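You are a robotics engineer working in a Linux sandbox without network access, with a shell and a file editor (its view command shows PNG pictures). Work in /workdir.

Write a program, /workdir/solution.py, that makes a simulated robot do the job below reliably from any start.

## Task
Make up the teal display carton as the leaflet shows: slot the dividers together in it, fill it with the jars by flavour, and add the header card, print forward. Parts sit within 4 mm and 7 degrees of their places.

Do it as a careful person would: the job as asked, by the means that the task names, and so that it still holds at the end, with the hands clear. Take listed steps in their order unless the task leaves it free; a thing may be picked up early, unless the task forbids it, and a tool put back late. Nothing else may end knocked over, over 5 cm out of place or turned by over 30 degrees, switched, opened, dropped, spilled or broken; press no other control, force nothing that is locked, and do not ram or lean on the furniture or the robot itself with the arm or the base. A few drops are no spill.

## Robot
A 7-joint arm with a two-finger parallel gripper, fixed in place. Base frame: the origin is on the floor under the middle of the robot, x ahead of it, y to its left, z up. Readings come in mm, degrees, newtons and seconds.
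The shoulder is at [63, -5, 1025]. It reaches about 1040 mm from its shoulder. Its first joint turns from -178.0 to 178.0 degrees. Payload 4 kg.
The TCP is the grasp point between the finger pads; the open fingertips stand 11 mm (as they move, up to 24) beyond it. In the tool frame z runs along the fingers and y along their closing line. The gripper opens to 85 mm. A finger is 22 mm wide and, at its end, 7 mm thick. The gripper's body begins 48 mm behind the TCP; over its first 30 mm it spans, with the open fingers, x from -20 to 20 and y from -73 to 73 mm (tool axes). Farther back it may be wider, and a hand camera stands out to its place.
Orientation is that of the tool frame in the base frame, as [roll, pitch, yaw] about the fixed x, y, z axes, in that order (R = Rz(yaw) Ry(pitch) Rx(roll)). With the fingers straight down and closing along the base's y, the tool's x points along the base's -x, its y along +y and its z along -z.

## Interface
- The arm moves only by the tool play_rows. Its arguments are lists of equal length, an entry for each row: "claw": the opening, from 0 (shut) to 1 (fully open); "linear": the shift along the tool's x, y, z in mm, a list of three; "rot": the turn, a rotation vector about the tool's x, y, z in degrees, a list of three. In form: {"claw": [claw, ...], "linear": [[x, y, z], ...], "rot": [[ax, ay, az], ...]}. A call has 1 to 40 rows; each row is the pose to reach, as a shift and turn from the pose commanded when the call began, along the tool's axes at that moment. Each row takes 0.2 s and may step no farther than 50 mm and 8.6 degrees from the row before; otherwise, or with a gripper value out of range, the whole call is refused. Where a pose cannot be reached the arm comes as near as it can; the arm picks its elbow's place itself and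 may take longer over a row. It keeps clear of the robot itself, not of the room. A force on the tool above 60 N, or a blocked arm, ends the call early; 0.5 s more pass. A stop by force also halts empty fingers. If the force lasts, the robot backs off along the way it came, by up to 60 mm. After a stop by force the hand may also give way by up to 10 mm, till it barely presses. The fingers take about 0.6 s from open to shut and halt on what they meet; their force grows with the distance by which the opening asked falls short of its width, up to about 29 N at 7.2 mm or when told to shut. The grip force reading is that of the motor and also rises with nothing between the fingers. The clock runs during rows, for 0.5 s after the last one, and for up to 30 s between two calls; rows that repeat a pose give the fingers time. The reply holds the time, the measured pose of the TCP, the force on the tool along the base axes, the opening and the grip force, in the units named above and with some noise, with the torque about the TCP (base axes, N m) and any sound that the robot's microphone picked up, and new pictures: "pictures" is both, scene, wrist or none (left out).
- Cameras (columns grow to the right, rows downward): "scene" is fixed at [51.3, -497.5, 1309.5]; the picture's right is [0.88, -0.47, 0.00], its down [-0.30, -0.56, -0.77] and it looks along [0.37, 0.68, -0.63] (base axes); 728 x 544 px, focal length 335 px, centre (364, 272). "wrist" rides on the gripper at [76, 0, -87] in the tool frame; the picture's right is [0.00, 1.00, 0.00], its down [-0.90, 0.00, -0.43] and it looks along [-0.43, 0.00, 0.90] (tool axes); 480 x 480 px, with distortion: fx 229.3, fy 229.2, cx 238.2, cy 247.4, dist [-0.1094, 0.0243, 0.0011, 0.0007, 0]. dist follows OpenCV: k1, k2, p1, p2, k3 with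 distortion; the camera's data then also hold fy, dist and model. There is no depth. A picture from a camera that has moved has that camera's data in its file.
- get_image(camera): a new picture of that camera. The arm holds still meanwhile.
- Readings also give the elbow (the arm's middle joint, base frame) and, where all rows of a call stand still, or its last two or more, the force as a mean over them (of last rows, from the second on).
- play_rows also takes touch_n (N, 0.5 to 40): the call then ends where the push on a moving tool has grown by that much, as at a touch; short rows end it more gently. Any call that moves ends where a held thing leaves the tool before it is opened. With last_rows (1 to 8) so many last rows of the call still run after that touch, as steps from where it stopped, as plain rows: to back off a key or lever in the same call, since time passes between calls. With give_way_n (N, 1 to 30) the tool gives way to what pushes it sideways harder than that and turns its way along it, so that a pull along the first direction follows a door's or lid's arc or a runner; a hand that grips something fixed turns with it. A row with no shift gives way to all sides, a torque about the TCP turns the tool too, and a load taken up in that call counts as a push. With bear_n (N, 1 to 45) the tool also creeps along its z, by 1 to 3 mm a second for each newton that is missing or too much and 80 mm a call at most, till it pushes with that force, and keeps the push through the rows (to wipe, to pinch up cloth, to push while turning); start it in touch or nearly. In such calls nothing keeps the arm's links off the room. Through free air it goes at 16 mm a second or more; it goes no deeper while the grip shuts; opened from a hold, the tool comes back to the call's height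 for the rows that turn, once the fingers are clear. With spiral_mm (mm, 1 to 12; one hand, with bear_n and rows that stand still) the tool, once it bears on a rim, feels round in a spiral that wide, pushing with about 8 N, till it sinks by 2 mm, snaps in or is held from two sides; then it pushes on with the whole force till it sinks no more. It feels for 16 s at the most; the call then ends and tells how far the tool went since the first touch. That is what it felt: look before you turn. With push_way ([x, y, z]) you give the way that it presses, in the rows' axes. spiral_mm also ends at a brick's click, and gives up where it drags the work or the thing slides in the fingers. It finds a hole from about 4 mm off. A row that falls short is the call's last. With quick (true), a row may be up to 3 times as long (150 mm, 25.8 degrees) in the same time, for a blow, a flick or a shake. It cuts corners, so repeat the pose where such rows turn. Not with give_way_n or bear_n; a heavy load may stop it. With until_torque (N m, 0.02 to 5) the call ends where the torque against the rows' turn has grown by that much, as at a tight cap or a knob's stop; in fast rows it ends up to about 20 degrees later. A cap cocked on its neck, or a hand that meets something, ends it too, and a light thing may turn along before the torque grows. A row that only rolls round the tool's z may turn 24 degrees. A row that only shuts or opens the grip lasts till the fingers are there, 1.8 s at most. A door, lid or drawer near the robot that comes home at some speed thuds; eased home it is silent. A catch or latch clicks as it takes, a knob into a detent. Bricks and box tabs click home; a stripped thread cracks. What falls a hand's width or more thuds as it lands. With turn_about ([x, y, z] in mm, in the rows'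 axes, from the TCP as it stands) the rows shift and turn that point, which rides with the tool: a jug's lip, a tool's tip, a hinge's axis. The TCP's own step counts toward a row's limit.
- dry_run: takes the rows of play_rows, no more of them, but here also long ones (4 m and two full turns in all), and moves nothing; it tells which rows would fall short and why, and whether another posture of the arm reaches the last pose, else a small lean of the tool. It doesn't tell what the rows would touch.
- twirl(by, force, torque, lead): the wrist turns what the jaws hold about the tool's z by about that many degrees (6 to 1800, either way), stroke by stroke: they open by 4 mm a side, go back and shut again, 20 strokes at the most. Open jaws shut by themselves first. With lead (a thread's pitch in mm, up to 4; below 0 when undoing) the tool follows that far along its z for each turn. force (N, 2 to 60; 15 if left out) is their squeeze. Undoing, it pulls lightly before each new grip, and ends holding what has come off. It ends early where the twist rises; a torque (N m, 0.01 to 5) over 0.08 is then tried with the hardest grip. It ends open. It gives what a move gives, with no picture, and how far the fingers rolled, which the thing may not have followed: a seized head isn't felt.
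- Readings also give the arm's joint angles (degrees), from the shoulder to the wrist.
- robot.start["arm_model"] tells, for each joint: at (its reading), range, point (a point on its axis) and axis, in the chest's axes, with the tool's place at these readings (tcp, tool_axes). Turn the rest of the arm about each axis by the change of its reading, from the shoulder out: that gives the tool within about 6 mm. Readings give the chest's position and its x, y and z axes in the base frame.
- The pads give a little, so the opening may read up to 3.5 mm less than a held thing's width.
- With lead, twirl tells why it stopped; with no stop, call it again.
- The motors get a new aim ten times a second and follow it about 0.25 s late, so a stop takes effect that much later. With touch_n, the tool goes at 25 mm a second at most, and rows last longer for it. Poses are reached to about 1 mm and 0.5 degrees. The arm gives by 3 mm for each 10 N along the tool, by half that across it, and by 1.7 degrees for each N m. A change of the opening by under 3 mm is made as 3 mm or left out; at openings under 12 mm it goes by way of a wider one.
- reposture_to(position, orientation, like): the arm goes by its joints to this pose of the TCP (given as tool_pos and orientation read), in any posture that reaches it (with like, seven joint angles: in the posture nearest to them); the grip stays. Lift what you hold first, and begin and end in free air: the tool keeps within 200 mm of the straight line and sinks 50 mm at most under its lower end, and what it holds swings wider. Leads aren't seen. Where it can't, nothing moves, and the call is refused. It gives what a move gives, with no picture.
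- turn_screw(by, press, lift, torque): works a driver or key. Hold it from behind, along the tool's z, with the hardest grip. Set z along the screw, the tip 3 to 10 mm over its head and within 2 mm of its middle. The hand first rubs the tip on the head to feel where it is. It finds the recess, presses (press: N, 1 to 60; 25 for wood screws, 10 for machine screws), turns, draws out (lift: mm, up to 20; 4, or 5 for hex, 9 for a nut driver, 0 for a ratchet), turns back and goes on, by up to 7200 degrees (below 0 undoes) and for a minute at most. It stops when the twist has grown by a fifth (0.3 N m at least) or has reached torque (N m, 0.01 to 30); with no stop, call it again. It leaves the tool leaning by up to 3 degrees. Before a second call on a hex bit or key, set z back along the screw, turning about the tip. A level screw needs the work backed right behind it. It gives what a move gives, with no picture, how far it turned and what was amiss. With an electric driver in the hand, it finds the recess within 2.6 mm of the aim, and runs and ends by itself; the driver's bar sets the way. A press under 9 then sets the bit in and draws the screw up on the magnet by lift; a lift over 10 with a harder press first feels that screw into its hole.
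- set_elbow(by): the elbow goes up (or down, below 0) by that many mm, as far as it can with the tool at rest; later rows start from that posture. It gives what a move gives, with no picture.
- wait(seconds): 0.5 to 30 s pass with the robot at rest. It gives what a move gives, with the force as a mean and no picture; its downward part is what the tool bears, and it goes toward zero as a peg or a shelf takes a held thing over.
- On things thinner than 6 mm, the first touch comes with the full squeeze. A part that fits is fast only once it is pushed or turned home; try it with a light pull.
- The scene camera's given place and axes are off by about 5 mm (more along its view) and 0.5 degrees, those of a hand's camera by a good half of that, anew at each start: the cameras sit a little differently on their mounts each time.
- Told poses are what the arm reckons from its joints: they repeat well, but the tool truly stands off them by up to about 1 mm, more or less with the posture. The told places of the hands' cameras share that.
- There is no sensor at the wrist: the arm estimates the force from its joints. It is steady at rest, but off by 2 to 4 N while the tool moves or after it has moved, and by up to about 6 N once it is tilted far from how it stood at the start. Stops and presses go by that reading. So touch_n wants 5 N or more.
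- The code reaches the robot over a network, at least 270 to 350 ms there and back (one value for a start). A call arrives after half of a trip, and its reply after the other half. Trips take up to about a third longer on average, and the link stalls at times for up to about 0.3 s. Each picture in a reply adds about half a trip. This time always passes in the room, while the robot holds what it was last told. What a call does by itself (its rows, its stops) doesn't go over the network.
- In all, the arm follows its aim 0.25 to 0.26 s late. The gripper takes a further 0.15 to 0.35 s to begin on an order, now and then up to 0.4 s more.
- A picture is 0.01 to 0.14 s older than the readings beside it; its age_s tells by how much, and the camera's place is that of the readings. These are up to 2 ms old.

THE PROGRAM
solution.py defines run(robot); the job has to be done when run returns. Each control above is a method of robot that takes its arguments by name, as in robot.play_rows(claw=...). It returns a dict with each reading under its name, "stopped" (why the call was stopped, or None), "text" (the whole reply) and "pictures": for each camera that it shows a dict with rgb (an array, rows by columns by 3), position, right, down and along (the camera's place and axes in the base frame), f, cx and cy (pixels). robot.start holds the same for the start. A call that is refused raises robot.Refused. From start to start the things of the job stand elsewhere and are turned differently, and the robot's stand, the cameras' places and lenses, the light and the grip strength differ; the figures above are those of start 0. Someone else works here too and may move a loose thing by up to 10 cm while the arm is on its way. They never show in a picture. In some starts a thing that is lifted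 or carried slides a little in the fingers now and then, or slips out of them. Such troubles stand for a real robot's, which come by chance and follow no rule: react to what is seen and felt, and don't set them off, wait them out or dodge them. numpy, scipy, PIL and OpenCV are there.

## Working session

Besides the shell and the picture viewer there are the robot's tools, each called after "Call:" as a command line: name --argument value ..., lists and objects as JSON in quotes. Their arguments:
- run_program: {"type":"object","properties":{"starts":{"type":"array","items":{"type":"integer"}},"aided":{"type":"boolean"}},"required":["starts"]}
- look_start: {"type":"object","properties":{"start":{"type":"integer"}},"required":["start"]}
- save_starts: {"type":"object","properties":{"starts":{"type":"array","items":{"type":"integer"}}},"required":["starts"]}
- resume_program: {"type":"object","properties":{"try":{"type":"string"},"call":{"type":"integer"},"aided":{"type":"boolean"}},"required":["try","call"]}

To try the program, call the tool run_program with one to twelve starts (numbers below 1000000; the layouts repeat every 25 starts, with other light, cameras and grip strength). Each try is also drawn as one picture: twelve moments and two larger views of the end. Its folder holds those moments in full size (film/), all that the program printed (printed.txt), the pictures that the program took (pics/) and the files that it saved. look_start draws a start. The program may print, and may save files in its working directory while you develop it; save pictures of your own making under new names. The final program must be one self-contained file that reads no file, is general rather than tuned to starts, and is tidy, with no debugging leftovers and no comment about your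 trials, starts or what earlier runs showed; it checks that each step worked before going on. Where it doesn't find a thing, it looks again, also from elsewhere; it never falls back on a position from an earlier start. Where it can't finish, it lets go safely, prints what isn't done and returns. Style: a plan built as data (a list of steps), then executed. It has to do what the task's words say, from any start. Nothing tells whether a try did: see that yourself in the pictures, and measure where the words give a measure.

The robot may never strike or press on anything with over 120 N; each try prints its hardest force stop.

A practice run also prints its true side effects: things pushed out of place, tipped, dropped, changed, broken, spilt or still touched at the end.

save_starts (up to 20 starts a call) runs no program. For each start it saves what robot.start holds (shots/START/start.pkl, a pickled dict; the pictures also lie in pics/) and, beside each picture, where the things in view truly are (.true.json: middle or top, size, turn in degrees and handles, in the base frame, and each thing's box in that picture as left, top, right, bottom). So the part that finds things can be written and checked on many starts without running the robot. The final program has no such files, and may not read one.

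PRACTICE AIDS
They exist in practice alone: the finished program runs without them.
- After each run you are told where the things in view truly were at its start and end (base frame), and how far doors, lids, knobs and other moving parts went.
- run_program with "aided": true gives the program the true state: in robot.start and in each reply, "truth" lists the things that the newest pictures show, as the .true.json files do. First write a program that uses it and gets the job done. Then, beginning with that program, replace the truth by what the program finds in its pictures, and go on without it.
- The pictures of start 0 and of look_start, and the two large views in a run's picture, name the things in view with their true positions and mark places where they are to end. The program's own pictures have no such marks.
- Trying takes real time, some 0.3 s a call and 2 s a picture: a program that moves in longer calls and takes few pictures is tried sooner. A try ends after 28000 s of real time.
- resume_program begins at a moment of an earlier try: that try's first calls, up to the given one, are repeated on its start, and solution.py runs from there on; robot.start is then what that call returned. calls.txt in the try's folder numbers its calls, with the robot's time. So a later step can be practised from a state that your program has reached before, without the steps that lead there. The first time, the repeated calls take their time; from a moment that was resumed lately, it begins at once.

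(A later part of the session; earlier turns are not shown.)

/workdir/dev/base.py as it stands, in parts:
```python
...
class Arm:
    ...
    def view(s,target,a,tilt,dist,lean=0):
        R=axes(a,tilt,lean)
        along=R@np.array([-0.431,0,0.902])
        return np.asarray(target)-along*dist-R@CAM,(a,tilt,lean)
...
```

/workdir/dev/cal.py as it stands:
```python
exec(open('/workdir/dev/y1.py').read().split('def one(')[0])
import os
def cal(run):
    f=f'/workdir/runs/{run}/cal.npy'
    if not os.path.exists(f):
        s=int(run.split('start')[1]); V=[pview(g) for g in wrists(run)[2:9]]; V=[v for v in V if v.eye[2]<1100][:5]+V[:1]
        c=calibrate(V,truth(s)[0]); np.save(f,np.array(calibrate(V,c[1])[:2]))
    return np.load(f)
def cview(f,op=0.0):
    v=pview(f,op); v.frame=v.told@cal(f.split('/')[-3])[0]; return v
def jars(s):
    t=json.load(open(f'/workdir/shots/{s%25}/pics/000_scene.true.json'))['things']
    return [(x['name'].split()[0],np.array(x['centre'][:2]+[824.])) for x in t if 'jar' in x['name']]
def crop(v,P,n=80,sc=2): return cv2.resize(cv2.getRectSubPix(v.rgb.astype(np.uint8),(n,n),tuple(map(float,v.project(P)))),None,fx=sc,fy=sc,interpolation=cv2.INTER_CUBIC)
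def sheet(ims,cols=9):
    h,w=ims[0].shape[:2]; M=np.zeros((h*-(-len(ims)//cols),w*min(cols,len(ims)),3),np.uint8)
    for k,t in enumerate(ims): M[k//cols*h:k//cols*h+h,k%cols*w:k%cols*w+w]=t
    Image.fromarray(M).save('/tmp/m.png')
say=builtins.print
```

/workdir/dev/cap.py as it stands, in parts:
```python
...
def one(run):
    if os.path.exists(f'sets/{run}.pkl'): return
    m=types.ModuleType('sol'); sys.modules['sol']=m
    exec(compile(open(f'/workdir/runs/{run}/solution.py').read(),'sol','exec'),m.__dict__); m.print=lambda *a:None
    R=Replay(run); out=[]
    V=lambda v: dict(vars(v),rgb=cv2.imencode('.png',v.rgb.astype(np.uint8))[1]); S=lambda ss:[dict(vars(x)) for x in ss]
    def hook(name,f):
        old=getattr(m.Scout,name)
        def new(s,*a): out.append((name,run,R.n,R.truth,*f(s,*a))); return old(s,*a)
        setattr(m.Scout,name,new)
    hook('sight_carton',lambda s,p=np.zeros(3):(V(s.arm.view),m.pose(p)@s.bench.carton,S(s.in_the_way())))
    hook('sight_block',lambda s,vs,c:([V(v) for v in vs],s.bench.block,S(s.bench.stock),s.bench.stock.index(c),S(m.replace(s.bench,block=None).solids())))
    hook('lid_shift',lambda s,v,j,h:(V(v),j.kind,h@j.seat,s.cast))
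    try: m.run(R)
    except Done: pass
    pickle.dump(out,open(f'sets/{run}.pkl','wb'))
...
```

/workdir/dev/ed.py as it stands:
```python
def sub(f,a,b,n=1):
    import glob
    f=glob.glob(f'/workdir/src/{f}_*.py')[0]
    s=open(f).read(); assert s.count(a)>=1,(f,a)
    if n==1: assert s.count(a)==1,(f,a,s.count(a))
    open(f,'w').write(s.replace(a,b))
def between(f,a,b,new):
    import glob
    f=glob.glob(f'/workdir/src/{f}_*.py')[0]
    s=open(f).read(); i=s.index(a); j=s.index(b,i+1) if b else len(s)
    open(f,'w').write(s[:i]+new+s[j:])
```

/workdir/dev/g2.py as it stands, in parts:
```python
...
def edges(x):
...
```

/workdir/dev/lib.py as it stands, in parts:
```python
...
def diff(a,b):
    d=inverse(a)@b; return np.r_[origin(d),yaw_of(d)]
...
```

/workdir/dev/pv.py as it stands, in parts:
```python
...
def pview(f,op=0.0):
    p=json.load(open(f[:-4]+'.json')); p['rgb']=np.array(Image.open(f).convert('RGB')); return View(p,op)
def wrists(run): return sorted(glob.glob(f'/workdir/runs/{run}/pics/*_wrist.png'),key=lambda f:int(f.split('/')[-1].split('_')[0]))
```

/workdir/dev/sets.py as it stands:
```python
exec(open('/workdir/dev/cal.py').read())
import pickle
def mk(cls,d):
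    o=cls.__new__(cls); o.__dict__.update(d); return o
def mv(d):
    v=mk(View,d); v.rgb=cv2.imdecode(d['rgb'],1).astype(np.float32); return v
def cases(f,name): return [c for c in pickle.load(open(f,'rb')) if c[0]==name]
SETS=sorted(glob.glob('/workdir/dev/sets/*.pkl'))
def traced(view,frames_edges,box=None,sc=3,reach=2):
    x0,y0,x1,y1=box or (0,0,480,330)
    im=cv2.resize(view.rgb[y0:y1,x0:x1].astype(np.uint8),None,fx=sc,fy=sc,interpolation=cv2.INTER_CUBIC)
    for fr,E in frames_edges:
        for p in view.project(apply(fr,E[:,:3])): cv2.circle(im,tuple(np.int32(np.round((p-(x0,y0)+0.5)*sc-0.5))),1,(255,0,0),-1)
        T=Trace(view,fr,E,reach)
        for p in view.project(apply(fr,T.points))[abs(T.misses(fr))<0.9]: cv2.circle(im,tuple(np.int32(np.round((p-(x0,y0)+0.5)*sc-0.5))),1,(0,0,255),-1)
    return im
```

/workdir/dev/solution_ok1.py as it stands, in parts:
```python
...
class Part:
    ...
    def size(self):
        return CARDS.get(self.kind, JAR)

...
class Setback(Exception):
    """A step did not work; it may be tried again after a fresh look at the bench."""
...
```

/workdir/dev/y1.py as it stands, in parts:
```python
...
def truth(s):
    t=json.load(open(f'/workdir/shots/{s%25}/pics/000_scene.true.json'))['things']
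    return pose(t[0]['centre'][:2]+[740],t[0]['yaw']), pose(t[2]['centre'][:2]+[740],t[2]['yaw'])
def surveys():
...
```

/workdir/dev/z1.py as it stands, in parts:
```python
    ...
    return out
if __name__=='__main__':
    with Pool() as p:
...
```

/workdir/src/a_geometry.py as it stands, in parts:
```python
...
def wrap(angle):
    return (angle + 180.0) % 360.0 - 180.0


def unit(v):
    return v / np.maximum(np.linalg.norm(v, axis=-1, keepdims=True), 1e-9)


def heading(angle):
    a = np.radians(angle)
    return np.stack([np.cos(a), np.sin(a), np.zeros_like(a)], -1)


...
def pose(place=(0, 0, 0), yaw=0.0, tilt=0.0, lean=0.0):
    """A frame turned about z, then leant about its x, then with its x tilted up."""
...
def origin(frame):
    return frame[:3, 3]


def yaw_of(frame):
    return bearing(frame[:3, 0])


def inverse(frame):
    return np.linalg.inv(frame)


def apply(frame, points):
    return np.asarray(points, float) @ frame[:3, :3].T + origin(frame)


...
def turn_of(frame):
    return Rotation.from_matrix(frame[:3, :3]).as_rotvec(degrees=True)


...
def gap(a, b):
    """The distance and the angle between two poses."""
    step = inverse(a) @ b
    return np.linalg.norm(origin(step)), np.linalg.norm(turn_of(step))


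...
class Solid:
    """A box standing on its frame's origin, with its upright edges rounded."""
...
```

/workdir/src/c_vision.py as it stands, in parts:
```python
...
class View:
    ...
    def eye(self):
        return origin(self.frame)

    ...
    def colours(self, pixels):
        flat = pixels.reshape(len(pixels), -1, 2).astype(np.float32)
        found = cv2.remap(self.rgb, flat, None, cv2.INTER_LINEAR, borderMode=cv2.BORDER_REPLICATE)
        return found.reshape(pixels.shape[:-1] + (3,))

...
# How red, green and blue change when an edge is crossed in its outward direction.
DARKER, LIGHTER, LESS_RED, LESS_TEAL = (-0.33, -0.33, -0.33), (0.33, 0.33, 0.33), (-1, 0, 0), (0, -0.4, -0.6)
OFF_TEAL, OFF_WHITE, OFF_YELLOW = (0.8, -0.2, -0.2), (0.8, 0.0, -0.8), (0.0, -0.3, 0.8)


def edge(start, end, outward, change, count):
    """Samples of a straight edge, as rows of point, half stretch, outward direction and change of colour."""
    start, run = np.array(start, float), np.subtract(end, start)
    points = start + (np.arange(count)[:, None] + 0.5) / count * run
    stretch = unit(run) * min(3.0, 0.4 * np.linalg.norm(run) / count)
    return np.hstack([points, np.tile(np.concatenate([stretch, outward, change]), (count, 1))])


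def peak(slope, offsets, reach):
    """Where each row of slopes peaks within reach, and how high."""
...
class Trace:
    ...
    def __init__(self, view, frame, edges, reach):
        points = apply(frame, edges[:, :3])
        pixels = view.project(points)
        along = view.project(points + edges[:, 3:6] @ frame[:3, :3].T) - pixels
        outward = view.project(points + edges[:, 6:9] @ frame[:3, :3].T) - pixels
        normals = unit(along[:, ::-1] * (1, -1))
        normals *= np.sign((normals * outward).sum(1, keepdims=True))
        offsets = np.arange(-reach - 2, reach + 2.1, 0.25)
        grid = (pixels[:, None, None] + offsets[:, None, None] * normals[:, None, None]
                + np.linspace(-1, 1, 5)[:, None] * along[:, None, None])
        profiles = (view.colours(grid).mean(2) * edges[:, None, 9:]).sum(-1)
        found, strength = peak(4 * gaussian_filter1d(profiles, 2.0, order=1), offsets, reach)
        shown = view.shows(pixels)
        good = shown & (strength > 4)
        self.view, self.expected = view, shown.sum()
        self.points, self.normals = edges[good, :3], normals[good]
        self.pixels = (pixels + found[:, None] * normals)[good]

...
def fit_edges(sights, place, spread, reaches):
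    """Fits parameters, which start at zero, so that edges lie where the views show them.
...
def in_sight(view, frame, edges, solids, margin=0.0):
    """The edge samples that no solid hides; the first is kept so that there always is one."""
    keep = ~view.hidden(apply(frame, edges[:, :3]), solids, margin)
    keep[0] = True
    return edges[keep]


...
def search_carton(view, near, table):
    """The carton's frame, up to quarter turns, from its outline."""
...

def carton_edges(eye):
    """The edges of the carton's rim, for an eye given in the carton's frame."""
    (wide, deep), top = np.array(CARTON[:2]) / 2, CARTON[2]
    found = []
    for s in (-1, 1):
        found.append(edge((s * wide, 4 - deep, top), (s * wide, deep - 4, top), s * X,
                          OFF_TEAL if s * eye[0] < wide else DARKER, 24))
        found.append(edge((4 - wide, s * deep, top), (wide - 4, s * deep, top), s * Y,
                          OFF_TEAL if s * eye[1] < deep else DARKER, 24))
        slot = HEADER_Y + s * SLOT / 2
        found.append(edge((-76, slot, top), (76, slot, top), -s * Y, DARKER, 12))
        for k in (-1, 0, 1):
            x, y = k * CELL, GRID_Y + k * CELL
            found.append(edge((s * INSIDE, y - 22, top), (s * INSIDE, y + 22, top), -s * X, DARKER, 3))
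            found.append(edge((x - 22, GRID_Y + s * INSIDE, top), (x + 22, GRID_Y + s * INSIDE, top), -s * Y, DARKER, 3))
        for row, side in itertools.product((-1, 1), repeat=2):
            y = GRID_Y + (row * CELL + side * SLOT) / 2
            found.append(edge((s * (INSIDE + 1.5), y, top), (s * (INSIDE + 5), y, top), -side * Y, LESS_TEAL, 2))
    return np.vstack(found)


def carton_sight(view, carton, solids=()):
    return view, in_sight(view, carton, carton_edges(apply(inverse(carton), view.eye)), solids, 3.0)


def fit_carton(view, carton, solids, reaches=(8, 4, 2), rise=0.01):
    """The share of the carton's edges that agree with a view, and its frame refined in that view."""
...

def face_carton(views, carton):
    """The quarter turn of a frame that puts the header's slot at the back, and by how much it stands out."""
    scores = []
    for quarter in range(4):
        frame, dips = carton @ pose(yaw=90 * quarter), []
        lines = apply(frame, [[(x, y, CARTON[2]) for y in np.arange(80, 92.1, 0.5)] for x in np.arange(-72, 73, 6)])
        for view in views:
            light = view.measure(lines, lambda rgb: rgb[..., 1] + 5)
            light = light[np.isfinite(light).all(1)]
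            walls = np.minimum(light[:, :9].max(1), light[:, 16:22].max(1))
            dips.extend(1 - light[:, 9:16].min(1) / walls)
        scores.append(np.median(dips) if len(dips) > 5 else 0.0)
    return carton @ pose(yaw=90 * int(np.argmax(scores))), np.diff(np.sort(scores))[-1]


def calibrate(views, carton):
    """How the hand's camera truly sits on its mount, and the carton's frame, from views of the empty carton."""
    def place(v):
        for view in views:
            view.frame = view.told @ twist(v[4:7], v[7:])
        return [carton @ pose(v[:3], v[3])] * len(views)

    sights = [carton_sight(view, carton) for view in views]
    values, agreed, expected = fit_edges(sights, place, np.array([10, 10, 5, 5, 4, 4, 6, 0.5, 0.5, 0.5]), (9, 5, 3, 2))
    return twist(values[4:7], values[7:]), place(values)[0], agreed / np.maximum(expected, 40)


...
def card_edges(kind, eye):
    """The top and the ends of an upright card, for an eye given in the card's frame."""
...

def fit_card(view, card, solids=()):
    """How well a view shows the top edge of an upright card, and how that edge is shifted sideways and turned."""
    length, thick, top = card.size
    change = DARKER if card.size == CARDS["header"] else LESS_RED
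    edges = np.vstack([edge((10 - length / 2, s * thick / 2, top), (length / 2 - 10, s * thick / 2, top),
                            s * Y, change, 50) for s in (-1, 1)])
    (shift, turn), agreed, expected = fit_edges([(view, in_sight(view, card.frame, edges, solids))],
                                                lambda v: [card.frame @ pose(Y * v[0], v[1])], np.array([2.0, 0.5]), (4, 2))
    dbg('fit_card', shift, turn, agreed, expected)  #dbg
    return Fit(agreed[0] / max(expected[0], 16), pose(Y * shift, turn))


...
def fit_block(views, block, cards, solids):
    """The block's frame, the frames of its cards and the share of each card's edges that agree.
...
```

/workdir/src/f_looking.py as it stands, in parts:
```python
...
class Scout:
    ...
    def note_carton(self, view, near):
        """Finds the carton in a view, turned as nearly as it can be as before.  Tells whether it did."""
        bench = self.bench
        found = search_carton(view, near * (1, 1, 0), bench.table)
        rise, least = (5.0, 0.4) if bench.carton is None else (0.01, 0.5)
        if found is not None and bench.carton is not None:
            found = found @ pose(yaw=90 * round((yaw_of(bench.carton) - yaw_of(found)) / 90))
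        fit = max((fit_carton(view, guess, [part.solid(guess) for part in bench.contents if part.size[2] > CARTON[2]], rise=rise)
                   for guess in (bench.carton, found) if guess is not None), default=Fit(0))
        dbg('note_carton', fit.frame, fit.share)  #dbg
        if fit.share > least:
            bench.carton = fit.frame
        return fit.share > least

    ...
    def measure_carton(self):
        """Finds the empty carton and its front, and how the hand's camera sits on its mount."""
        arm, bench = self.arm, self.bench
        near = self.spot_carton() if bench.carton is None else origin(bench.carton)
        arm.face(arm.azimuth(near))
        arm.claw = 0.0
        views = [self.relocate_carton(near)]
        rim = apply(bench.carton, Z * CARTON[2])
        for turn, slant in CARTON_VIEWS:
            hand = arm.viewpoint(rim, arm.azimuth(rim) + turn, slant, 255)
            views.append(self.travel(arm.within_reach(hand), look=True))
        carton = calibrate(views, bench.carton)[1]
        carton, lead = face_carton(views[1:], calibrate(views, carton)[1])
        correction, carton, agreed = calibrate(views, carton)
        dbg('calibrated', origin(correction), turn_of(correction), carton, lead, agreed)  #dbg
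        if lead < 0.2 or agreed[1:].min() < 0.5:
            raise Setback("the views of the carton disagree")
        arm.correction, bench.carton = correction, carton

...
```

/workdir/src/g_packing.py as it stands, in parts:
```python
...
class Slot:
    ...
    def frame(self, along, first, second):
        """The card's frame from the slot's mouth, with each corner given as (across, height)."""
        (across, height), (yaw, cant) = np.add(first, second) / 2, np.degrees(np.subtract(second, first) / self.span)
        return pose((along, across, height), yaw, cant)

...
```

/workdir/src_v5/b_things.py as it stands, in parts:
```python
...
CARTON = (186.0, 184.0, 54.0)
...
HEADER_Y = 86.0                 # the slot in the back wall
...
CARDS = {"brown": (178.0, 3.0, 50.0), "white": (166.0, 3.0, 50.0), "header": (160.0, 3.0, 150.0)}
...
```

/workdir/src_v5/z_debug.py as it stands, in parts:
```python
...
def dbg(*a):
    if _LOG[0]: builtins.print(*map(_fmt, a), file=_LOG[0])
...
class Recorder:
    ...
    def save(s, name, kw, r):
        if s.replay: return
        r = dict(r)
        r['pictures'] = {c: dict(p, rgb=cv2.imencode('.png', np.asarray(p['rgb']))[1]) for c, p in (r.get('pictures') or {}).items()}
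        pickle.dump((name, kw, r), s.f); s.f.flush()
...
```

```bash
cd /workdir/dev && cat > z2.py <<'E'
exec(open('/workdir/dev/sets.py').read())
ims=[]
for a in sys.argv[1:]:
    r,N=a.split(':')
    for _,run,n,tr,vs,block,stock,k,solids in cases([f for f in SETS if r in f][0],'sight_block'):
        if n!=int(N): continue
        vs=[mv(v) for v in vs]; stock=[mk(Part,p) for p in stock]; solids=[mk(Solid,s) for s in solids]
        b,seats,a=fit_block(vs,block,stock,solids); v=vs[-1]; say(a)
        bodies=[Solid(b@s,c.size) for s,c in zip(seats,stock)]
        ims.append(traced(v,[(y.frame,in_sight(v,y.frame,card_edges(c.kind,apply(inverse(y.frame),v.eye)),[o for o in bodies if o is not y]+solids,1)) for y,c in zip(bodies,stock)],(40,0,440,300),2))
sheet(ims,2)
E
python3 z2.py 401:15 513:33 200:85 201:13
```

```text
[0.32 0.32 0.5  0.61 0.18]
[0.29 0.89 0.74 0.42]
[1.   0.17]
```

View /tmp/m.png

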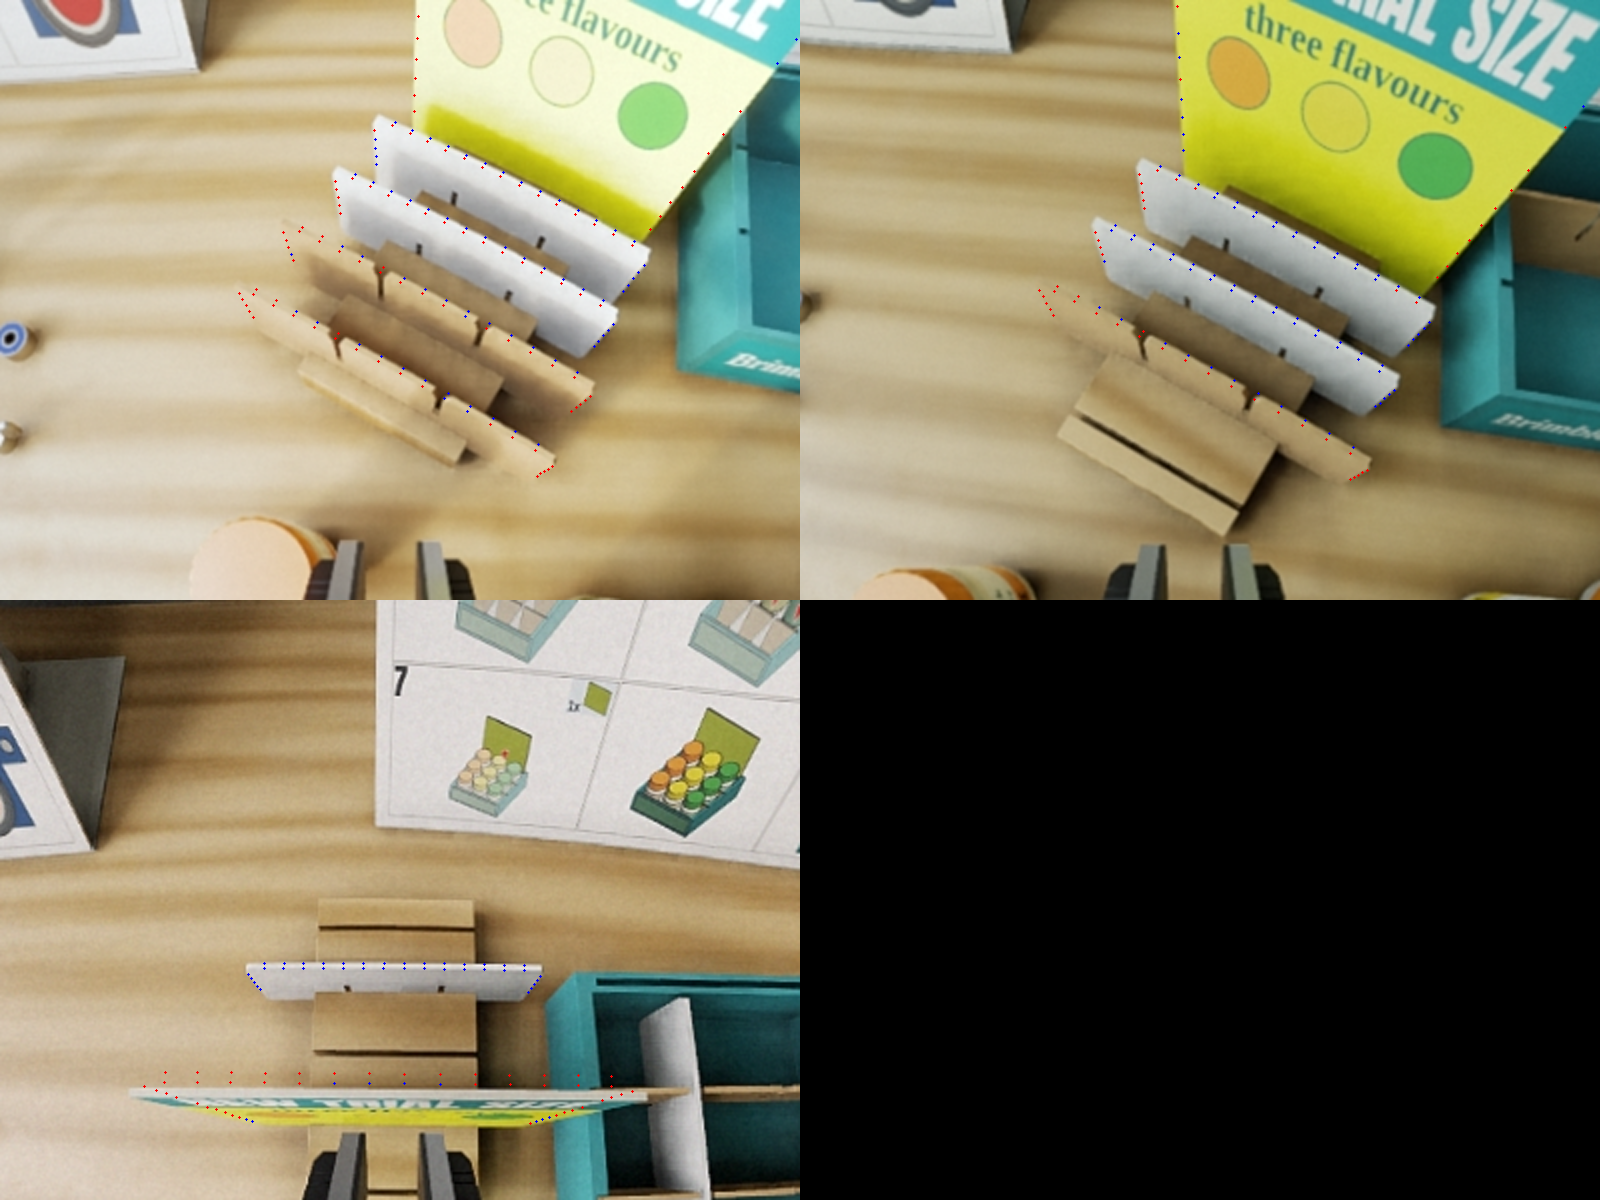

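```bash
cd /workdir/dev && python3 - <<'E'
from ed import *
sub('c','''        profiles = (view.colours(grid).mean(2) * edges[:, None, 9:]).sum(-1)
        found, strength = peak(4 * gaussian_filter1d(profiles, 2.0, order=1), offsets, reach)
''','''        slopes, change = 4 * gaussian_filter1d(view.colours(grid).mean(2), 2.0, axis=1, order=1), edges[:, None, 9:]
        slope = np.where(change.any(-1), (slopes * change).sum(-1), np.linalg.norm(slopes, axis=-1) / 2)
        found, strength = peak(slope, offsets, reach)
''')
sub('c','''OFF_TEAL, OFF_WHITE, OFF_YELLOW = (0.8, -0.2, -0.2), (0.8, 0.0, -0.8), (0.0, -0.3, 0.8)''','''OFF_TEAL, OFF_WHITE, OFF_YELLOW = (0.8, -0.2, -0.2), (0.8, 0.0, -0.8), (0.0, -0.3, 0.8)
ANY_CHANGE = (0, 0, 0)''')
E
cat > z3.py <<'E'
exec(open('/workdir/dev/sets.py').read())
def variant(near=14,hdr=None,wh=OFF_WHITE,br=LIGHTER,slit=0,far=DARKER):
    def card_edges(kind, eye):
        length, thick, top = CARDS[kind]
        front = np.sign(eye[1]) or 1.0
        found = []; steep=abs(eye[1]) < 0.12 * (eye[2] - top)
        for s in (-1, 1):
            found.append(edge((6 - length / 2, s * thick / 2, top), (length / 2 - 6, s * thick / 2, top), s * Y, DARKER, near if s==front and not steep else 14))
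            x, y = s * length / 2, thick / 2 * (front if s * eye[0] < length / 2 else -front)
            if steep: continue
            if kind == "header":
                found.append(edge((x, y, 20), (x, y, 105), s * X, hdr or OFF_YELLOW, 8))
                found.append(edge((x, y, 115), (x, y, top - 5), s * X, hdr or OFF_TEAL, 4))
            else:
                found.append(edge((x, y, 15), (x, y, top - 5), s * X, wh if kind == "white" else br, 5))
        return np.vstack(found)
    return card_edges
A_=ANY_CHANGE
VAR={'old':variant(),'hdr':variant(hdr=A_),'any':variant(hdr=A_,wh=A_,br=A_),'any7':variant(7,A_,A_,A_),'br7':variant(7,A_,br=A_)}
def one(f):
    global card_edges
    out=[]; C=cases(f,'sight_block')
    for _,run,n,tr,vs,block,stock,k,solids in C[:2] if '401' in f else C:
        vs=[mv(v) for v in vs]; stock=[mk(Part,p) for p in stock]; solids=[mk(Solid,s) for s in solids]
        for j,name in enumerate(VAR):
            card_edges=VAR[name]
            b,seats,a=fit_block(vs,block,stock,solids)
            fr=b@seats[k]@pose(Z*stock[k].size[2]/2)
            T=[apply(inverse(fr),x['centre']) for x in tr if 'centre' in x and ('strip' in x['name'] or 'header' in x['name'])]
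            e=min(T,key=np.linalg.norm) if T else np.full(3,np.nan)
            rng=np.random.default_rng(n+int(run[-3:]))
            a2=fit_block(vs,block@pose(heading(rng.uniform(0,360))*rng.uniform(15,100),rng.normal()*2),stock,solids)[2] if len(vs)==1 else a*np.nan
            out.append((j,int(run[-3:]),n,len(vs),list(CARDS).index(stock[k].kind),a.mean(),a[k],a2.mean(),a2[k],*e[:2],*origin(inverse(block)@fr)[:2]))
    return out
if __name__=='__main__':
    with Pool() as p: A=np.array(sum(p.map(one,SETS,1),[]))
    np.save('/tmp/z3.npy',A)
    for j,name in enumerate(VAR):
        M=A[A[:,0]==j]
        say(name,'mean',np.sort(M[:,5])[[0,2,4,10,50]],'card',np.sort(M[:,6])[[0,2,4,10,50]],'false',np.nanpercentile(M[:,7],[50,90,95,98,100]))
        for kd in range(3):
            K=M[(M[:,4]==kd)&(M[:,3]==2)&(abs(M[:,9:11]).max(1)<8)]
            O=A[A[:,0]==0]; d=(M-O)[(M[:,4]==kd)&(M[:,3]==2)][:,11:13]
            say('   ',kd,len(K),K[:,9:11].mean(0),K[:,9:11].std(0),abs(K[:,9:11]).max(0),'vs old',d.std(0),abs(d).max(0))
E
time python3 z3.py
```

```text
old mean [0.38 0.59 0.6  0.69 0.81] card [0.29 0.32 0.32 0.46 0.76] false [0.15 0.46 0.53 0.6  0.63]
    0 36 [ 0.03 -0.13] [0.6  0.79] [1.22 1.56] vs old [0. 0.] [0. 0.]
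    1 38 [-0.53  0.06] [0.75 0.7 ] [2.53 1.5 ] vs old [0. 0.] [0. 0.]
    2 36 [-0.91  0.3 ] [1.16 0.97] [3.08 2.82] vs old [0. 0.] [0. 0.]
hdr mean [0.54 0.62 0.68 0.73 0.87] card [0.29 0.32 0.34 0.46 0.76] false [0.16 0.48 0.56 0.61 0.71]
    0 36 [ 0.01 -0.11] [0.59 0.79] [1.2  1.53] vs old [0.03 0.01] [0.13 0.05]
    1 38 [-0.55  0.12] [0.75 0.69] [2.54 1.44] vs old [0.06 0.07] [0.25 0.26]
    2 36 [-0.5   0.17] [0.66 0.71] [2.02 1.5 ] vs old [0.98 0.67] [2.15 2.06]
any mean [0.62 0.62 0.68 0.78 0.89] card [0.42 0.42 0.45 0.56 0.84] false [0.17 0.48 0.56 0.62 0.71]
    0 36 [-0.27 -0.09] [0.59 0.78] [1.27 1.51] vs old [0.26 0.03] [0.85 0.1 ]
    1 38 [-0.41  0.1 ] [0.69 0.69] [2.28 1.44] vs old [0.18 0.07] [0.53 0.28]
    2 36 [-0.5   0.16] [0.66 0.71] [2.03 1.46] vs old [0.98 0.66] [2.14 2.06]
any7 mean [0.54 0.67 0.7  0.77 0.9 ] card [0.52 0.52 0.55 0.63 0.84] false [0.17 0.47 0.53 0.59 0.67]
    0 36 [-0.3  -0.13] [0.56 0.79] [1.26 1.53] vs old [0.26 0.05] [0.85 0.19]
    1 38 [-0.44  0.07] [0.69 0.7 ] [2.32 1.47] vs old [0.17 0.07] [0.43 0.21]
    2 36 [-0.52  0.14] [0.65 0.71] [2.03 1.38] vs old [0.97 0.66] [2.1  2.08]
br7 mean [0.54 0.67 0.68 0.77 0.9 ] card [0.52 0.52 0.55 0.63 0.84] false [0.16 0.47 0.52 0.58 0.67]
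    0 36 [-0.28 -0.13] [0.57 0.79] [1.25 1.52] vs old [0.25 0.05] [0.79 0.2 ]
    1 38 [-0.57  0.09] [0.76 0.7 ] [2.58 1.46] vs old [0.08 0.07] [0.25 0.25]
    2 36 [-0.52  0.15] [0.66 0.71] [2.03 1.43] vs old [0.97 0.66] [2.1  2.08]
real	3m18.377s
user	5m23.032s
sys	0m0.568s
```

Call:
save_starts --starts '[600,601,602,603,604,605,606,607,608,609,610,611,612,613,614,615,616,617,618,619]'

```text
shots/600: start.pkl, pics/000_scene.true.json, pics/000_wrist.true.json
shots/601: start.pkl, pics/000_scene.true.json, pics/000_wrist.true.json
shots/602: start.pkl, pics/000_scene.true.json, pics/000_wrist.true.json
shots/603: start.pkl, pics/000_scene.true.json, pics/000_wrist.true.json
shots/604: start.pkl, pics/000_scene.true.json, pics/000_wrist.true.json
shots/605: start.pkl, pics/000_scene.true.json, pics/000_wrist.true.json
shots/606: start.pkl, pics/000_scene.true.json, pics/000_wrist.true.json
shots/607: start.pkl, pics/000_scene.true.json, pics/000_wrist.true.json
shots/608: start.pkl, pics/000_scene.true.json, pics/000_wrist.true.json
shots/609: start.pkl, pics/000_scene.true.json, pics/000_wrist.true.json
shots/610: start.pkl, pics/000_scene.true.json, pics/000_wrist.true.json
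shots/611: start.pkl, pics/000_scene.true.json, pics/000_wrist.true.json
shots/612: start.pkl, pics/000_scene.true.json, pics/000_wrist.true.json
shots/613: start.pkl, pics/000_scene.true.json, pics/000_wrist.true.json
shots/614: start.pkl, pics/000_scene.true.json, pics/000_wrist.true.json
shots/615: start.pkl, pics/000_scene.true.json, pics/000_wrist.true.json
shots/616: start.pkl, pics/000_scene.true.json, pics/000_wrist.true.json
shots/617: start.pkl, pics/000_scene.true.json, pics/000_wrist.true.json
shots/618: start.pkl, pics/000_scene.true.json, pics/000_wrist.true.json
shots/619: start.pkl, pics/000_scene.true.json, pics/000_wrist.true.json
```

```bash
cd /workdir/runs && cat 0[1-3]*/printed.txt | grep -o ": .*" | sort | uniq -c | sort -rn | cut -c1-150 | head -40; grep -l "card is not where" 0[1-3]*/printed.txt; grep -l "carton is not where" 0[1-3]*/printed.txt; grep -h "^sight_block" 0[1-3]*/log.txt | awk '{print}' | sed -E 's/.*moved <([^|]*)\|.*/\1/' | awk '{d=sqrt($1*$1+$2*$2); print int(d)}' | sort -n | uniq -c
```

```text
     45 : the brown card did not go in
     24 : the brown card is not where it was
     16 : the orange jar has slipped out of the fingers
     16 : the lemon jar has slipped out of the fingers
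     11 : the guava jar has slipped out of the fingers
     11 : some jars are not in sight
     10 : the place for the brown card is out of reach
     10 : the header card did not go in
     10 : the brown card sits askew in the fingers
      9 : the cards are not in sight
      8 : the white card did not go in
      8 : the hand did not get where it should
      7 : the carton is not where it was
      7 : not seen in its place: guava jar
      6 : the lemon jar is not where it was
      6 : the header card has fallen where it cannot be picked up
      6 : the guava jar is not where it was
      6 : the fingers did not shut on the lemon jar
      6 : slot in the back brown divider; slot in the front brown divider; bring the header within reach; slot in the left white divider; set the head
      5 : there is nothing under the brown card
      5 : the brown card has slipped out of the fingers
      4 : the white card is out of reach
      4 : the fallen orange jar is not where it was
      4 : the carton is not where it should be
      4 : put the orange jar in the back row; put the lemon jar in the back row; put the guava jar in the back row; put the orange jar in the middle r
      3 : the orange jar is not where it was
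      3 : no clear way for the hand
      2 : there is nothing under the header card
      2 : put the lemon jar in the back row; put the guava jar in the back row; put the orange jar in the middle row; put the lemon jar in the middle 
      2 : no guava jar is within reach
      2 : find the cards and the jars; slot in the back brown divider; slot in the front brown divider; bring the header within reach; slot in the lef
      1 : the views of the carton disagree
      1 : the orange jar did not go in
      1 : the header card sits askew in the fingers
      1 : the header card is not where it was
      1 : the header card is not in its place
      1 : the guava part has slipped out of the fingers
      1 : the fallen guava jar is not where it was
      1 : slot in the front brown divider; bring the header within reach; slot in the left white divider; set the header aside to make room for the ha
      1 : put the orange jar in the middle row; put the lemon jar in the middle row; put the guava jar in the middle row; put the orange jar in the fr
010_start1/printed.txt
010_start5/printed.txt
017_start21/printed.txt
017_start24/printed.txt
033_start401/printed.txt
033_start513/printed.txt
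014_start15/printed.txt
014_start6/printed.txt
014_start9/printed.txt
017_start20/printed.txt
    670 0
    192 1
     34 2
     10 3
      4 4
      1 5
      1 6
      1 7
```

```bash
cd /workdir/runs && ls 033_start404; grep -l "jar is not where" 0*/printed.txt; grep -h "^lid_shift" 0[1-3]*/log.txt | sed -E 's/.*\[(.*)\]/\1/' | awk '{d=sqrt($1*$1+$2*$2); print int(d), ($4<0.5)}' | sort -n | uniq -c | tr '\n' ';'; cat 032_start40[0-5]/printed.txt | cut -c1-200 | head -40
```

```text
cal.npy
calls.txt
film
film.png
log.txt
pics
printed.txt
replies.pkl
solution.py
014_start15/printed.txt
014_start6/printed.txt
014_start8/printed.txt
017_start16/printed.txt
018_start100/printed.txt
018_start103/printed.txt
018_start104/printed.txt
018_start21/printed.txt
018_start24/printed.txt
019_start106/printed.txt
019_start17/printed.txt
019_start18/printed.txt
027_start201/printed.txt
027_start204/printed.txt
028_start309/printed.txt
032_start403/printed.txt
032_start404/printed.txt
032_start416/printed.txt
032_start423/printed.txt
033_start510/printed.txt
    692 0 0;    156 0 1;    557 1 0;    149 2 0;     26 3 0;     13 4 0;      4 5 0;      3 6 0;      1 6 1;      1 7 0;      1 7 1;      1 8 1;The display is made up.
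Could not find the cards and the jars: the cards are not in sight
Could not find the cards and the jars: the cards are not in sight
Could not find the cards and the jars: the cards are not in sight
Could not find the cards and the jars: the cards are not in sight
Could not find the cards and the jars: the cards are not in sight
Could not find the cards and the jars: the cards are not in sight
Could not find the cards and the jars: the cards are not in sight
Not done: find the cards and the jars; slot in the back brown divider; slot in the front brown divider; bring the header within reach; slot in the left white divider; set the header aside to make room
Could not set the header aside to make room for the hand: the header card did not go in
The display is made up.
Could not slot in the front brown divider: the brown card did not go in
Could not put the orange jar in the back row: the orange jar is not where it was
The display is made up.
Could not slot in the back brown divider: the brown card did not go in
Could not put the lemon jar in the back row: the lemon jar is not where it was
Could not put the lemon jar in the middle row: the lemon jar has slipped out of the fingers
Could not put the guava jar in the middle row: the guava jar has slipped out of the fingers
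Could not put the lemon jar in the front row: the guava jar has slipped out of the fingers
Could not put the guava jar in the front row: the guava jar has slipped out of the fingers
Could not put the guava jar in the front row: the guava jar has slipped out of the fingers
Could not put the guava jar in the front row: no guava jar is within reach
Could not put the guava jar in the front row: no guava jar is within reach
Could not add the header card, print forward: the header card is not in its place
Could not add the header card, print forward: the header card has fallen where it cannot be picked up
Could not add the header card, print forward: the header card has fallen where it cannot be picked up
Could not add the header card, print forward: the header card has fallen where it cannot be picked up
Could not add the header card, print forward: the header card has fallen where it cannot be picked up
Could not add the header card, print forward: the header card has fallen where it cannot be picked up
Could not add the header card, print forward: the header card has fallen where it cannot be picked up
Not done: add the header card, print forward; put the carton back; check the display
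The display is made up.
```

```bash
cd /workdir/dev && python3 - <<'E'
from ed import *
between('c','def card_edges(','def fit_card(','''def card_edges(kind, eye):
    """The top and the ends of an upright card, for an eye given in the card's frame."""
    length, thick, top = CARDS[kind]
    front = np.sign(eye[1]) if abs(eye[1]) > 0.12 * (eye[2] - top) else 0
    heights, count = ((20, top - 5), 12) if kind == "header" else ((15, top - 5), 5)
    found = []
    for s in (-1, 1):
        found.append(edge((6 - length / 2, s * thick / 2, top), (length / 2 - 6, s * thick / 2, top), s * Y,
                          DARKER, 7 if s == front else 14))
        if front:
            x, y = s * length / 2, thick / 2 * (front if s * eye[0] < length / 2 else -front)
            found.append(edge(*((x, y, z) for z in heights), s * X, ANY_CHANGE, count))
    return np.vstack(found)


''')
between('c','DARKER, LIGHTER','def edge(','''DARKER, LESS_RED, LESS_TEAL = (-0.33, -0.33, -0.33), (-1, 0, 0), (0, -0.4, -0.6)
OFF_TEAL, ANY_CHANGE = (0.8, -0.2, -0.2), (0, 0, 0)


''')
E
grep -n "LIGHTER\|OFF_WHITE\|OFF_YELLOW" ../src/*
cat > z4.py <<'E'
exec(open('/workdir/dev/sets.py').read())
old_edges=carton_edges
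def variant(rim,foot,far=0):
    def f(eye):
        E=old_edges(np.zeros(3)); E=E[(E[:,9:]!=OFF_TEAL).any(1)]; found=[E]; top=54
        for out,run in ((X*93,Y*88),(-X*93,Y*88),(Y*92,X*89),(-Y*92,X*89)):
            o=(eye-out)@unit(out)
            for z,ch,n in [(top,OFF_TEAL,24)] if o<0 else [(top,DARKER,rim),(0,OFF_TEAL,foot)] if o>far else [(top,DARKER,24)]:
                found.append(edge(out-run+Z*z,out+run+Z*z,unit(out),ch,n))
        return np.vstack(found)
    return f
VAR={'old':old_edges,'12/24':variant(12,24),'16/16':variant(16,16)}
def sight(view,expected,solids):
    fits = [fit_carton(view, expected @ pose(shift), solids) for shift in (0 * X, 7 * X, -7 * X, 7 * Y, -7 * Y)]
    return max(fits + [fit_carton(view, expected, solids, (2.5, 2))], key=lambda fit: fit.share - gap(fit.frame, expected)[0] / 100)
def one(f):
    global carton_edges
    out=[]
    for _,run,n,tr,v,exp,solids in cases(f,'sight_carton'):
        v=mv(v); solids=[mk(Solid,s) for s in solids]
        T=[x for x in tr if x['name'].endswith('carton') and 'teal' in x['name']]
        for j,name in enumerate(VAR):
            carton_edges=VAR[name]; fit=sight(v,exp,solids)
            e=(*(origin(fit.frame)-T[0]['centre'])[:2],wrap(yaw_of(fit.frame)-T[0]['yaw'])) if T else [np.nan]*3
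            out.append((j,int(run[-3:]),n,v.opening,fit.share,*e))
    return out
if __name__=='__main__':
    say([x['name'] for x in cases(SETS[0],'sight_carton')[0][3]])
    with Pool() as p: A=np.array(sum(p.map(one,SETS,1),[]))
    np.save('/tmp/z4.npy',A)
    for j,name in enumerate(VAR):
        for jar in (0,1):
            M=A[(A[:,0]==j)&((A[:,3]>20)==jar)]; d=np.hypot(M[:,5],M[:,6])
            say(name,jar,len(M),'share',np.sort(M[:,4])[[0,2,4,10,50]],'err',np.nanpercentile(d,[50,90,97,99,100]),'yaw',np.nanpercentile(abs(M[:,7]),[50,90,100]),M[np.argsort(-np.nan_to_num(d))[:3],1:3].ravel())
E
time python3 z4.py
```

```text
['display carton', 'brown divider strip', 'white divider strip', 'brown divider strip', 'white divider strip', 'header card', 'orange trial jar', 'orange trial jar', 'orange trial jar', 'lemon trial jar', 'lemon trial jar', 'lemon trial jar', 'guava trial jar', 'guava trial jar', 'guava trial jar', 'slotted block']
old 0 285 share [0.41 0.53 0.72 0.76 0.87] err [nan nan nan nan nan] yaw [nan nan nan] [200.  19. 200.  21. 200.  24.]
old 1 163 share [0.64 0.71 0.82 0.89 0.94] err [nan nan nan nan nan] yaw [nan nan nan] [200. 103. 200. 110. 200. 117.]
12/24 0 285 share [0.7  0.72 0.73 0.76 0.87] err [nan nan nan nan nan] yaw [nan nan nan] [200.  19. 200.  21. 200.  24.]
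12/24 1 163 share [0.74 0.79 0.8  0.82 0.92] err [nan nan nan nan nan] yaw [nan nan nan] [200. 103. 200. 110. 200. 117.]
16/16 0 285 share [0.6  0.64 0.72 0.76 0.87] err [nan nan nan nan nan] yaw [nan nan nan] [200.  19. 200.  21. 200.  24.]
16/16 1 163 share [0.65 0.72 0.8  0.82 0.92] err [nan nan nan nan nan] yaw [nan nan nan] [200. 103. 200. 110. 200. 117.]
numpy/lib/_nanfunctions_impl.py:1406: RuntimeWarning: All-NaN slice encountered
  return _nanquantile_unchecked(

real	2m11.095s
user	4m2.961s
sys	0m0.699s
```

```bash
cd /workdir/dev && sed -i "s/ and 'teal' in x\['name'\]//; s/,'16\/16':variant(16,16)/,'8\/24':variant(8,24)/" z4.py && time python3 z4.py | tail -6
```

```text
old 0 285 share [0.41 0.53 0.72 0.76 0.87] err [0.99 1.87 2.18 2.46 7.54] yaw [0.28 0.65 1.03] [203.  42. 203. 181. 203.  18.]
old 1 163 share [0.64 0.71 0.82 0.89 0.94] err [1.06 1.97 2.24 2.87 3.76] yaw [0.34 0.58 0.78] [404. 191. 404. 145. 200. 117.]
12/24 0 285 share [0.7  0.72 0.73 0.76 0.87] err [0.99 1.87 2.13 2.3  2.5 ] yaw [0.28 0.65 1.02] [203.  18. 204. 179. 202. 209.]
12/24 1 163 share [0.74 0.79 0.8  0.82 0.92] err [1.06 1.97 2.27 2.48 2.66] yaw [0.33 0.59 1.03] [203. 113. 510. 148. 200. 117.]
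8/24 0 285 share [0.72 0.73 0.75 0.78 0.87] err [0.99 1.87 2.14 2.3  2.5 ] yaw [0.28 0.65 1.02] [203.  18. 204. 179. 202. 209.]
8/24 1 163 share [0.77 0.78 0.8  0.82 0.92] err [1.08 1.97 2.26 2.39 2.74] yaw [0.34 0.59 0.99] [203. 113. 200. 117. 204. 108.]
real	2m11.786s
user	4m13.303s
sys	0m0.490s
```

```bash
cd /workdir/dev && python3 - <<'E'
from ed import *
between('c','def carton_edges(','''        slot = HEADER_Y + s''','''def carton_edges(eye):
    """The carton's outline and the edges of its rim, for an eye given in the carton's frame."""
    (wide, deep), top = np.array(CARTON[:2]) / 2, CARTON[2]
    found = []
    for s in (-1, 1):
        for wall, run in ((s * wide * X, (deep - 4) * Y), (s * deep * Y, (wide - 4) * X)):
            lines = ((top, DARKER, 10), (0, OFF_TEAL, 24)) if (eye - wall) @ wall > 0 else ((top, OFF_TEAL, 24),)
            found += [edge(wall - run + Z * z, wall + run + Z * z, unit(wall), change, count) for z, change, count in lines]
''')
E
cat > z5.py <<'E'
exec(open('/workdir/dev/sets.py').read())
new_edges=carton_edges
src=open('/workdir/src_v5/c_vision.py').read(); exec(src[src.index('def carton_edges'):src.index('def carton_sight')]); old_edges=carton_edges
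def one(a):
    global carton_edges
    s,fs=a; run=fs[0].split('/')[-3]; out=[]
    for j,carton_edges in enumerate((old_edges,new_edges)):
        V=[pview(g) for g in wrists(run)[2:9]]; V=V[:1]+[v for v in V if v.eye[2]<1100][:5]; T=truth(s)[0]
        g=search_carton(V[0],origin(T)*(1,1,0),740); f=fit_carton(V[0],g,[],rise=5)
        c=calibrate(V,f.frame)[1]; c,lead=face_carton(V[1:],calibrate(V,c)[1]); corr,c,ag=calibrate(V,c)
        out.append((j,s,f.share,lead,ag[1:].min(),*(origin(c)-origin(T)),wrap(yaw_of(c)-yaw_of(T)),*origin(corr),*turn_of(corr)))
    return out
if __name__=='__main__':
    with Pool() as p: A=np.array(sum(p.map(one,surveys().items(),1),[]))
    for j in (0,1):
        M=A[A[:,0]==j]; say(len(M),np.sort(M[:,2:5],0)[:4].T.ravel(),'\n mean',M[:,5:].mean(0),'\n std',M[:,5:].std(0))
    d=(A[A[:,0]==1]-A[A[:,0]==0])[:,5:]; say(d.mean(0),d.std(0),abs(d).max(0),sep='\n')
E
time python3 z5.py
```

```text
74 [0.42 0.48 0.51 0.51 0.29 0.37 0.4  0.4  0.75 0.8  0.8  0.81] 
 mean [-0.13 -0.21 -0.39  0.16  0.65  0.4   0.12 -0.05  0.07 -0.04] 
 std [0.7  0.67 0.46 0.37 1.58 1.78 3.34 0.22 0.15 0.25]
74 [0.39 0.43 0.45 0.49 0.26 0.4  0.41 0.41 0.75 0.79 0.8  0.81] 
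 mean [-0.12 -0.22 -0.4   0.14  0.74  0.33  0.1  -0.07  0.05 -0.03] 
 std [0.7  0.67 0.46 0.37 1.57 1.78 3.34 0.21 0.15 0.25]
[ 0.   -0.   -0.01 -0.02  0.08 -0.07 -0.02 -0.01 -0.02  0.01]
[0.   0.   0.01 0.03 0.11 0.13 0.05 0.03 0.03 0.02]
[0.02 0.02 0.03 0.11 0.53 0.43 0.16 0.09 0.12 0.08]
real	2m13.206s
user	4m8.103s
sys	0m1.966s
```

```bash
cd /workdir/dev && cat > z6.py <<'E'
exec(open('/workdir/dev/sets.py').read())
src=open('/workdir/src/c_vision.py').read(); exec(src[src.index('def face_carton'):src.index('def calibrate')].replace('return carton @ pose(yaw=90 * int(np.argmax(scores))), np.diff(np.sort(scores))[-1]','return np.array(scores)'))
def one(a):
    s,fs=a; run=fs[0].split('/')[-3]
    V=[pview(g) for g in wrists(run)[2:9]]; V=V[:1]+[v for v in V if v.eye[2]<1100][:5]; T=truth(s)[0]
    g=search_carton(V[0],origin(T)*(1,1,0),740); f=fit_carton(V[0],g,[],rise=5)
    c=calibrate(V,calibrate(V,f.frame)[1])[1]; c=c@pose(yaw=90*round((yaw_of(T)-yaw_of(c))/90))
    ag=[calibrate(V,c@pose(yaw=90*q))[2][1:].mean() for q in range(4)]
    return s,*face_carton(V[1:],c),*ag
if __name__=='__main__':
    with Pool() as p: A=np.array(p.map(one,surveys().items(),1))
    say(A[np.argsort(A[:,1]-A[:,2:5].max(1))[:6]]); say(A[np.argsort(A[:,5]-A[:,6:].max(1))[:6]]); say(A.max(0))
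E
time python3 z6.py
```

```text
[[312.    -0.56  -0.15  -0.01  -0.04   0.94   0.45   0.73   0.45]
 [404.     0.25  -0.01  -0.02  -0.08   0.89   0.44   0.72   0.5 ]
 [204.     0.39  -0.04  -0.01  -0.09   0.92   0.45   0.73   0.46]
 [ 10.     0.39  -0.05  -0.02  -0.09   0.87   0.47   0.7    0.47]
 [110.     0.39  -0.03  -0.02  -0.09   0.91   0.49   0.74   0.5 ]
 [310.     0.43  -0.03   0.    -0.1    0.91   0.48   0.74   0.48]]
[[107.     0.74  -0.11  -0.02  -0.05   0.87   0.47   0.72   0.41]
 [ 21.     0.73  -0.34  -0.     0.02   0.84   0.41   0.69   0.46]
 [207.     0.75  -0.07  -0.01  -0.06   0.88   0.41   0.72   0.4 ]
 [322.     0.77  -0.16  -0.     0.     0.88   0.43   0.72   0.48]
 [  7.     0.71  -0.05  -0.01  -0.04   0.91   0.4    0.74   0.4 ]
 [110.     0.39  -0.03  -0.02  -0.09   0.91   0.49   0.74   0.5 ]]
[524.     0.91   0.01   0.05   0.02   0.98   0.51   0.77   0.53]
real	2m1.248s
user	3m55.056s
sys	0m0.919s
```

```bash
cd /workdir/dev && python3 - <<'E'
from ed import *
between('c','def face_carton(','def calibrate(','')
sub('c','''    sights = [carton_sight(view, carton) for view in views]
    values, agreed, expected = fit_edges(sights, place, np.array([10''','''    views = [copy(view) for view in views]
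    sights = [carton_sight(view, carton) for view in views]
    values, agreed, expected = fit_edges(sights, place, np.array([10''')
between('f','        carton = calibrate(views, bench.carton)[1]','            raise Setback("the views of the carton disagree")','''        turned = [calibrate(views, bench.carton @ pose(yaw=yaw))[1] for yaw in range(0, 360, 90)]
        *_, (_, _, rival), (correction, carton, agreed) = sorted((calibrate(views, frame) for frame in turned),
                                                                 key=lambda found: found[2].mean())
        dbg('calibrated', origin(correction), turn_of(correction), carton, rival.mean(), agreed)  #dbg
        if (agreed - rival).mean() < 0.06 or agreed[1:].min() < 0.5:
''')
sub('f','(5.0, 0.4) if bench.carton is None','(5.0, 0.3) if bench.carton is None')
E
cat > z6.py <<'E'
exec(open('/workdir/dev/sets.py').read())
def one(a):
    s,fs=a; run=fs[0].split('/')[-3]
    V=[pview(g) for g in wrists(run)[2:9]]; V=V[:1]+[v for v in V if v.eye[2]<1100][:5]; T=truth(s)[0]
    g=search_carton(V[0],origin(T)*(1,1,0),740); f=fit_carton(V[0],g,[],rise=5)
    R=sorted((calibrate(V,calibrate(V,f.frame@pose(yaw=90*q))[1]) for q in range(4)),key=lambda r:r[2].mean()); c=R[-1][1]
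    return s,(R[-1][2]-R[-2][2]).mean(),R[-1][2][1:].min(),*(origin(c)-origin(T)),wrap(yaw_of(c)-yaw_of(T))
if __name__=='__main__':
    with Pool() as p: A=np.array(p.map(one,surveys().items(),1))
    say(A.min(0),A.max(0),A.std(0),sep='\n')
E
time python3 z6.py
```

```text
[ 0.    0.15  0.75 -2.16 -2.21 -2.64 -0.59]
[524.     0.24   0.96   1.97   1.05   0.77   1.03]
[169.48   0.02   0.05   0.7    0.67   0.46   0.37]
real	2m44.779s
user	5m21.760s
sys	0m1.228s
```

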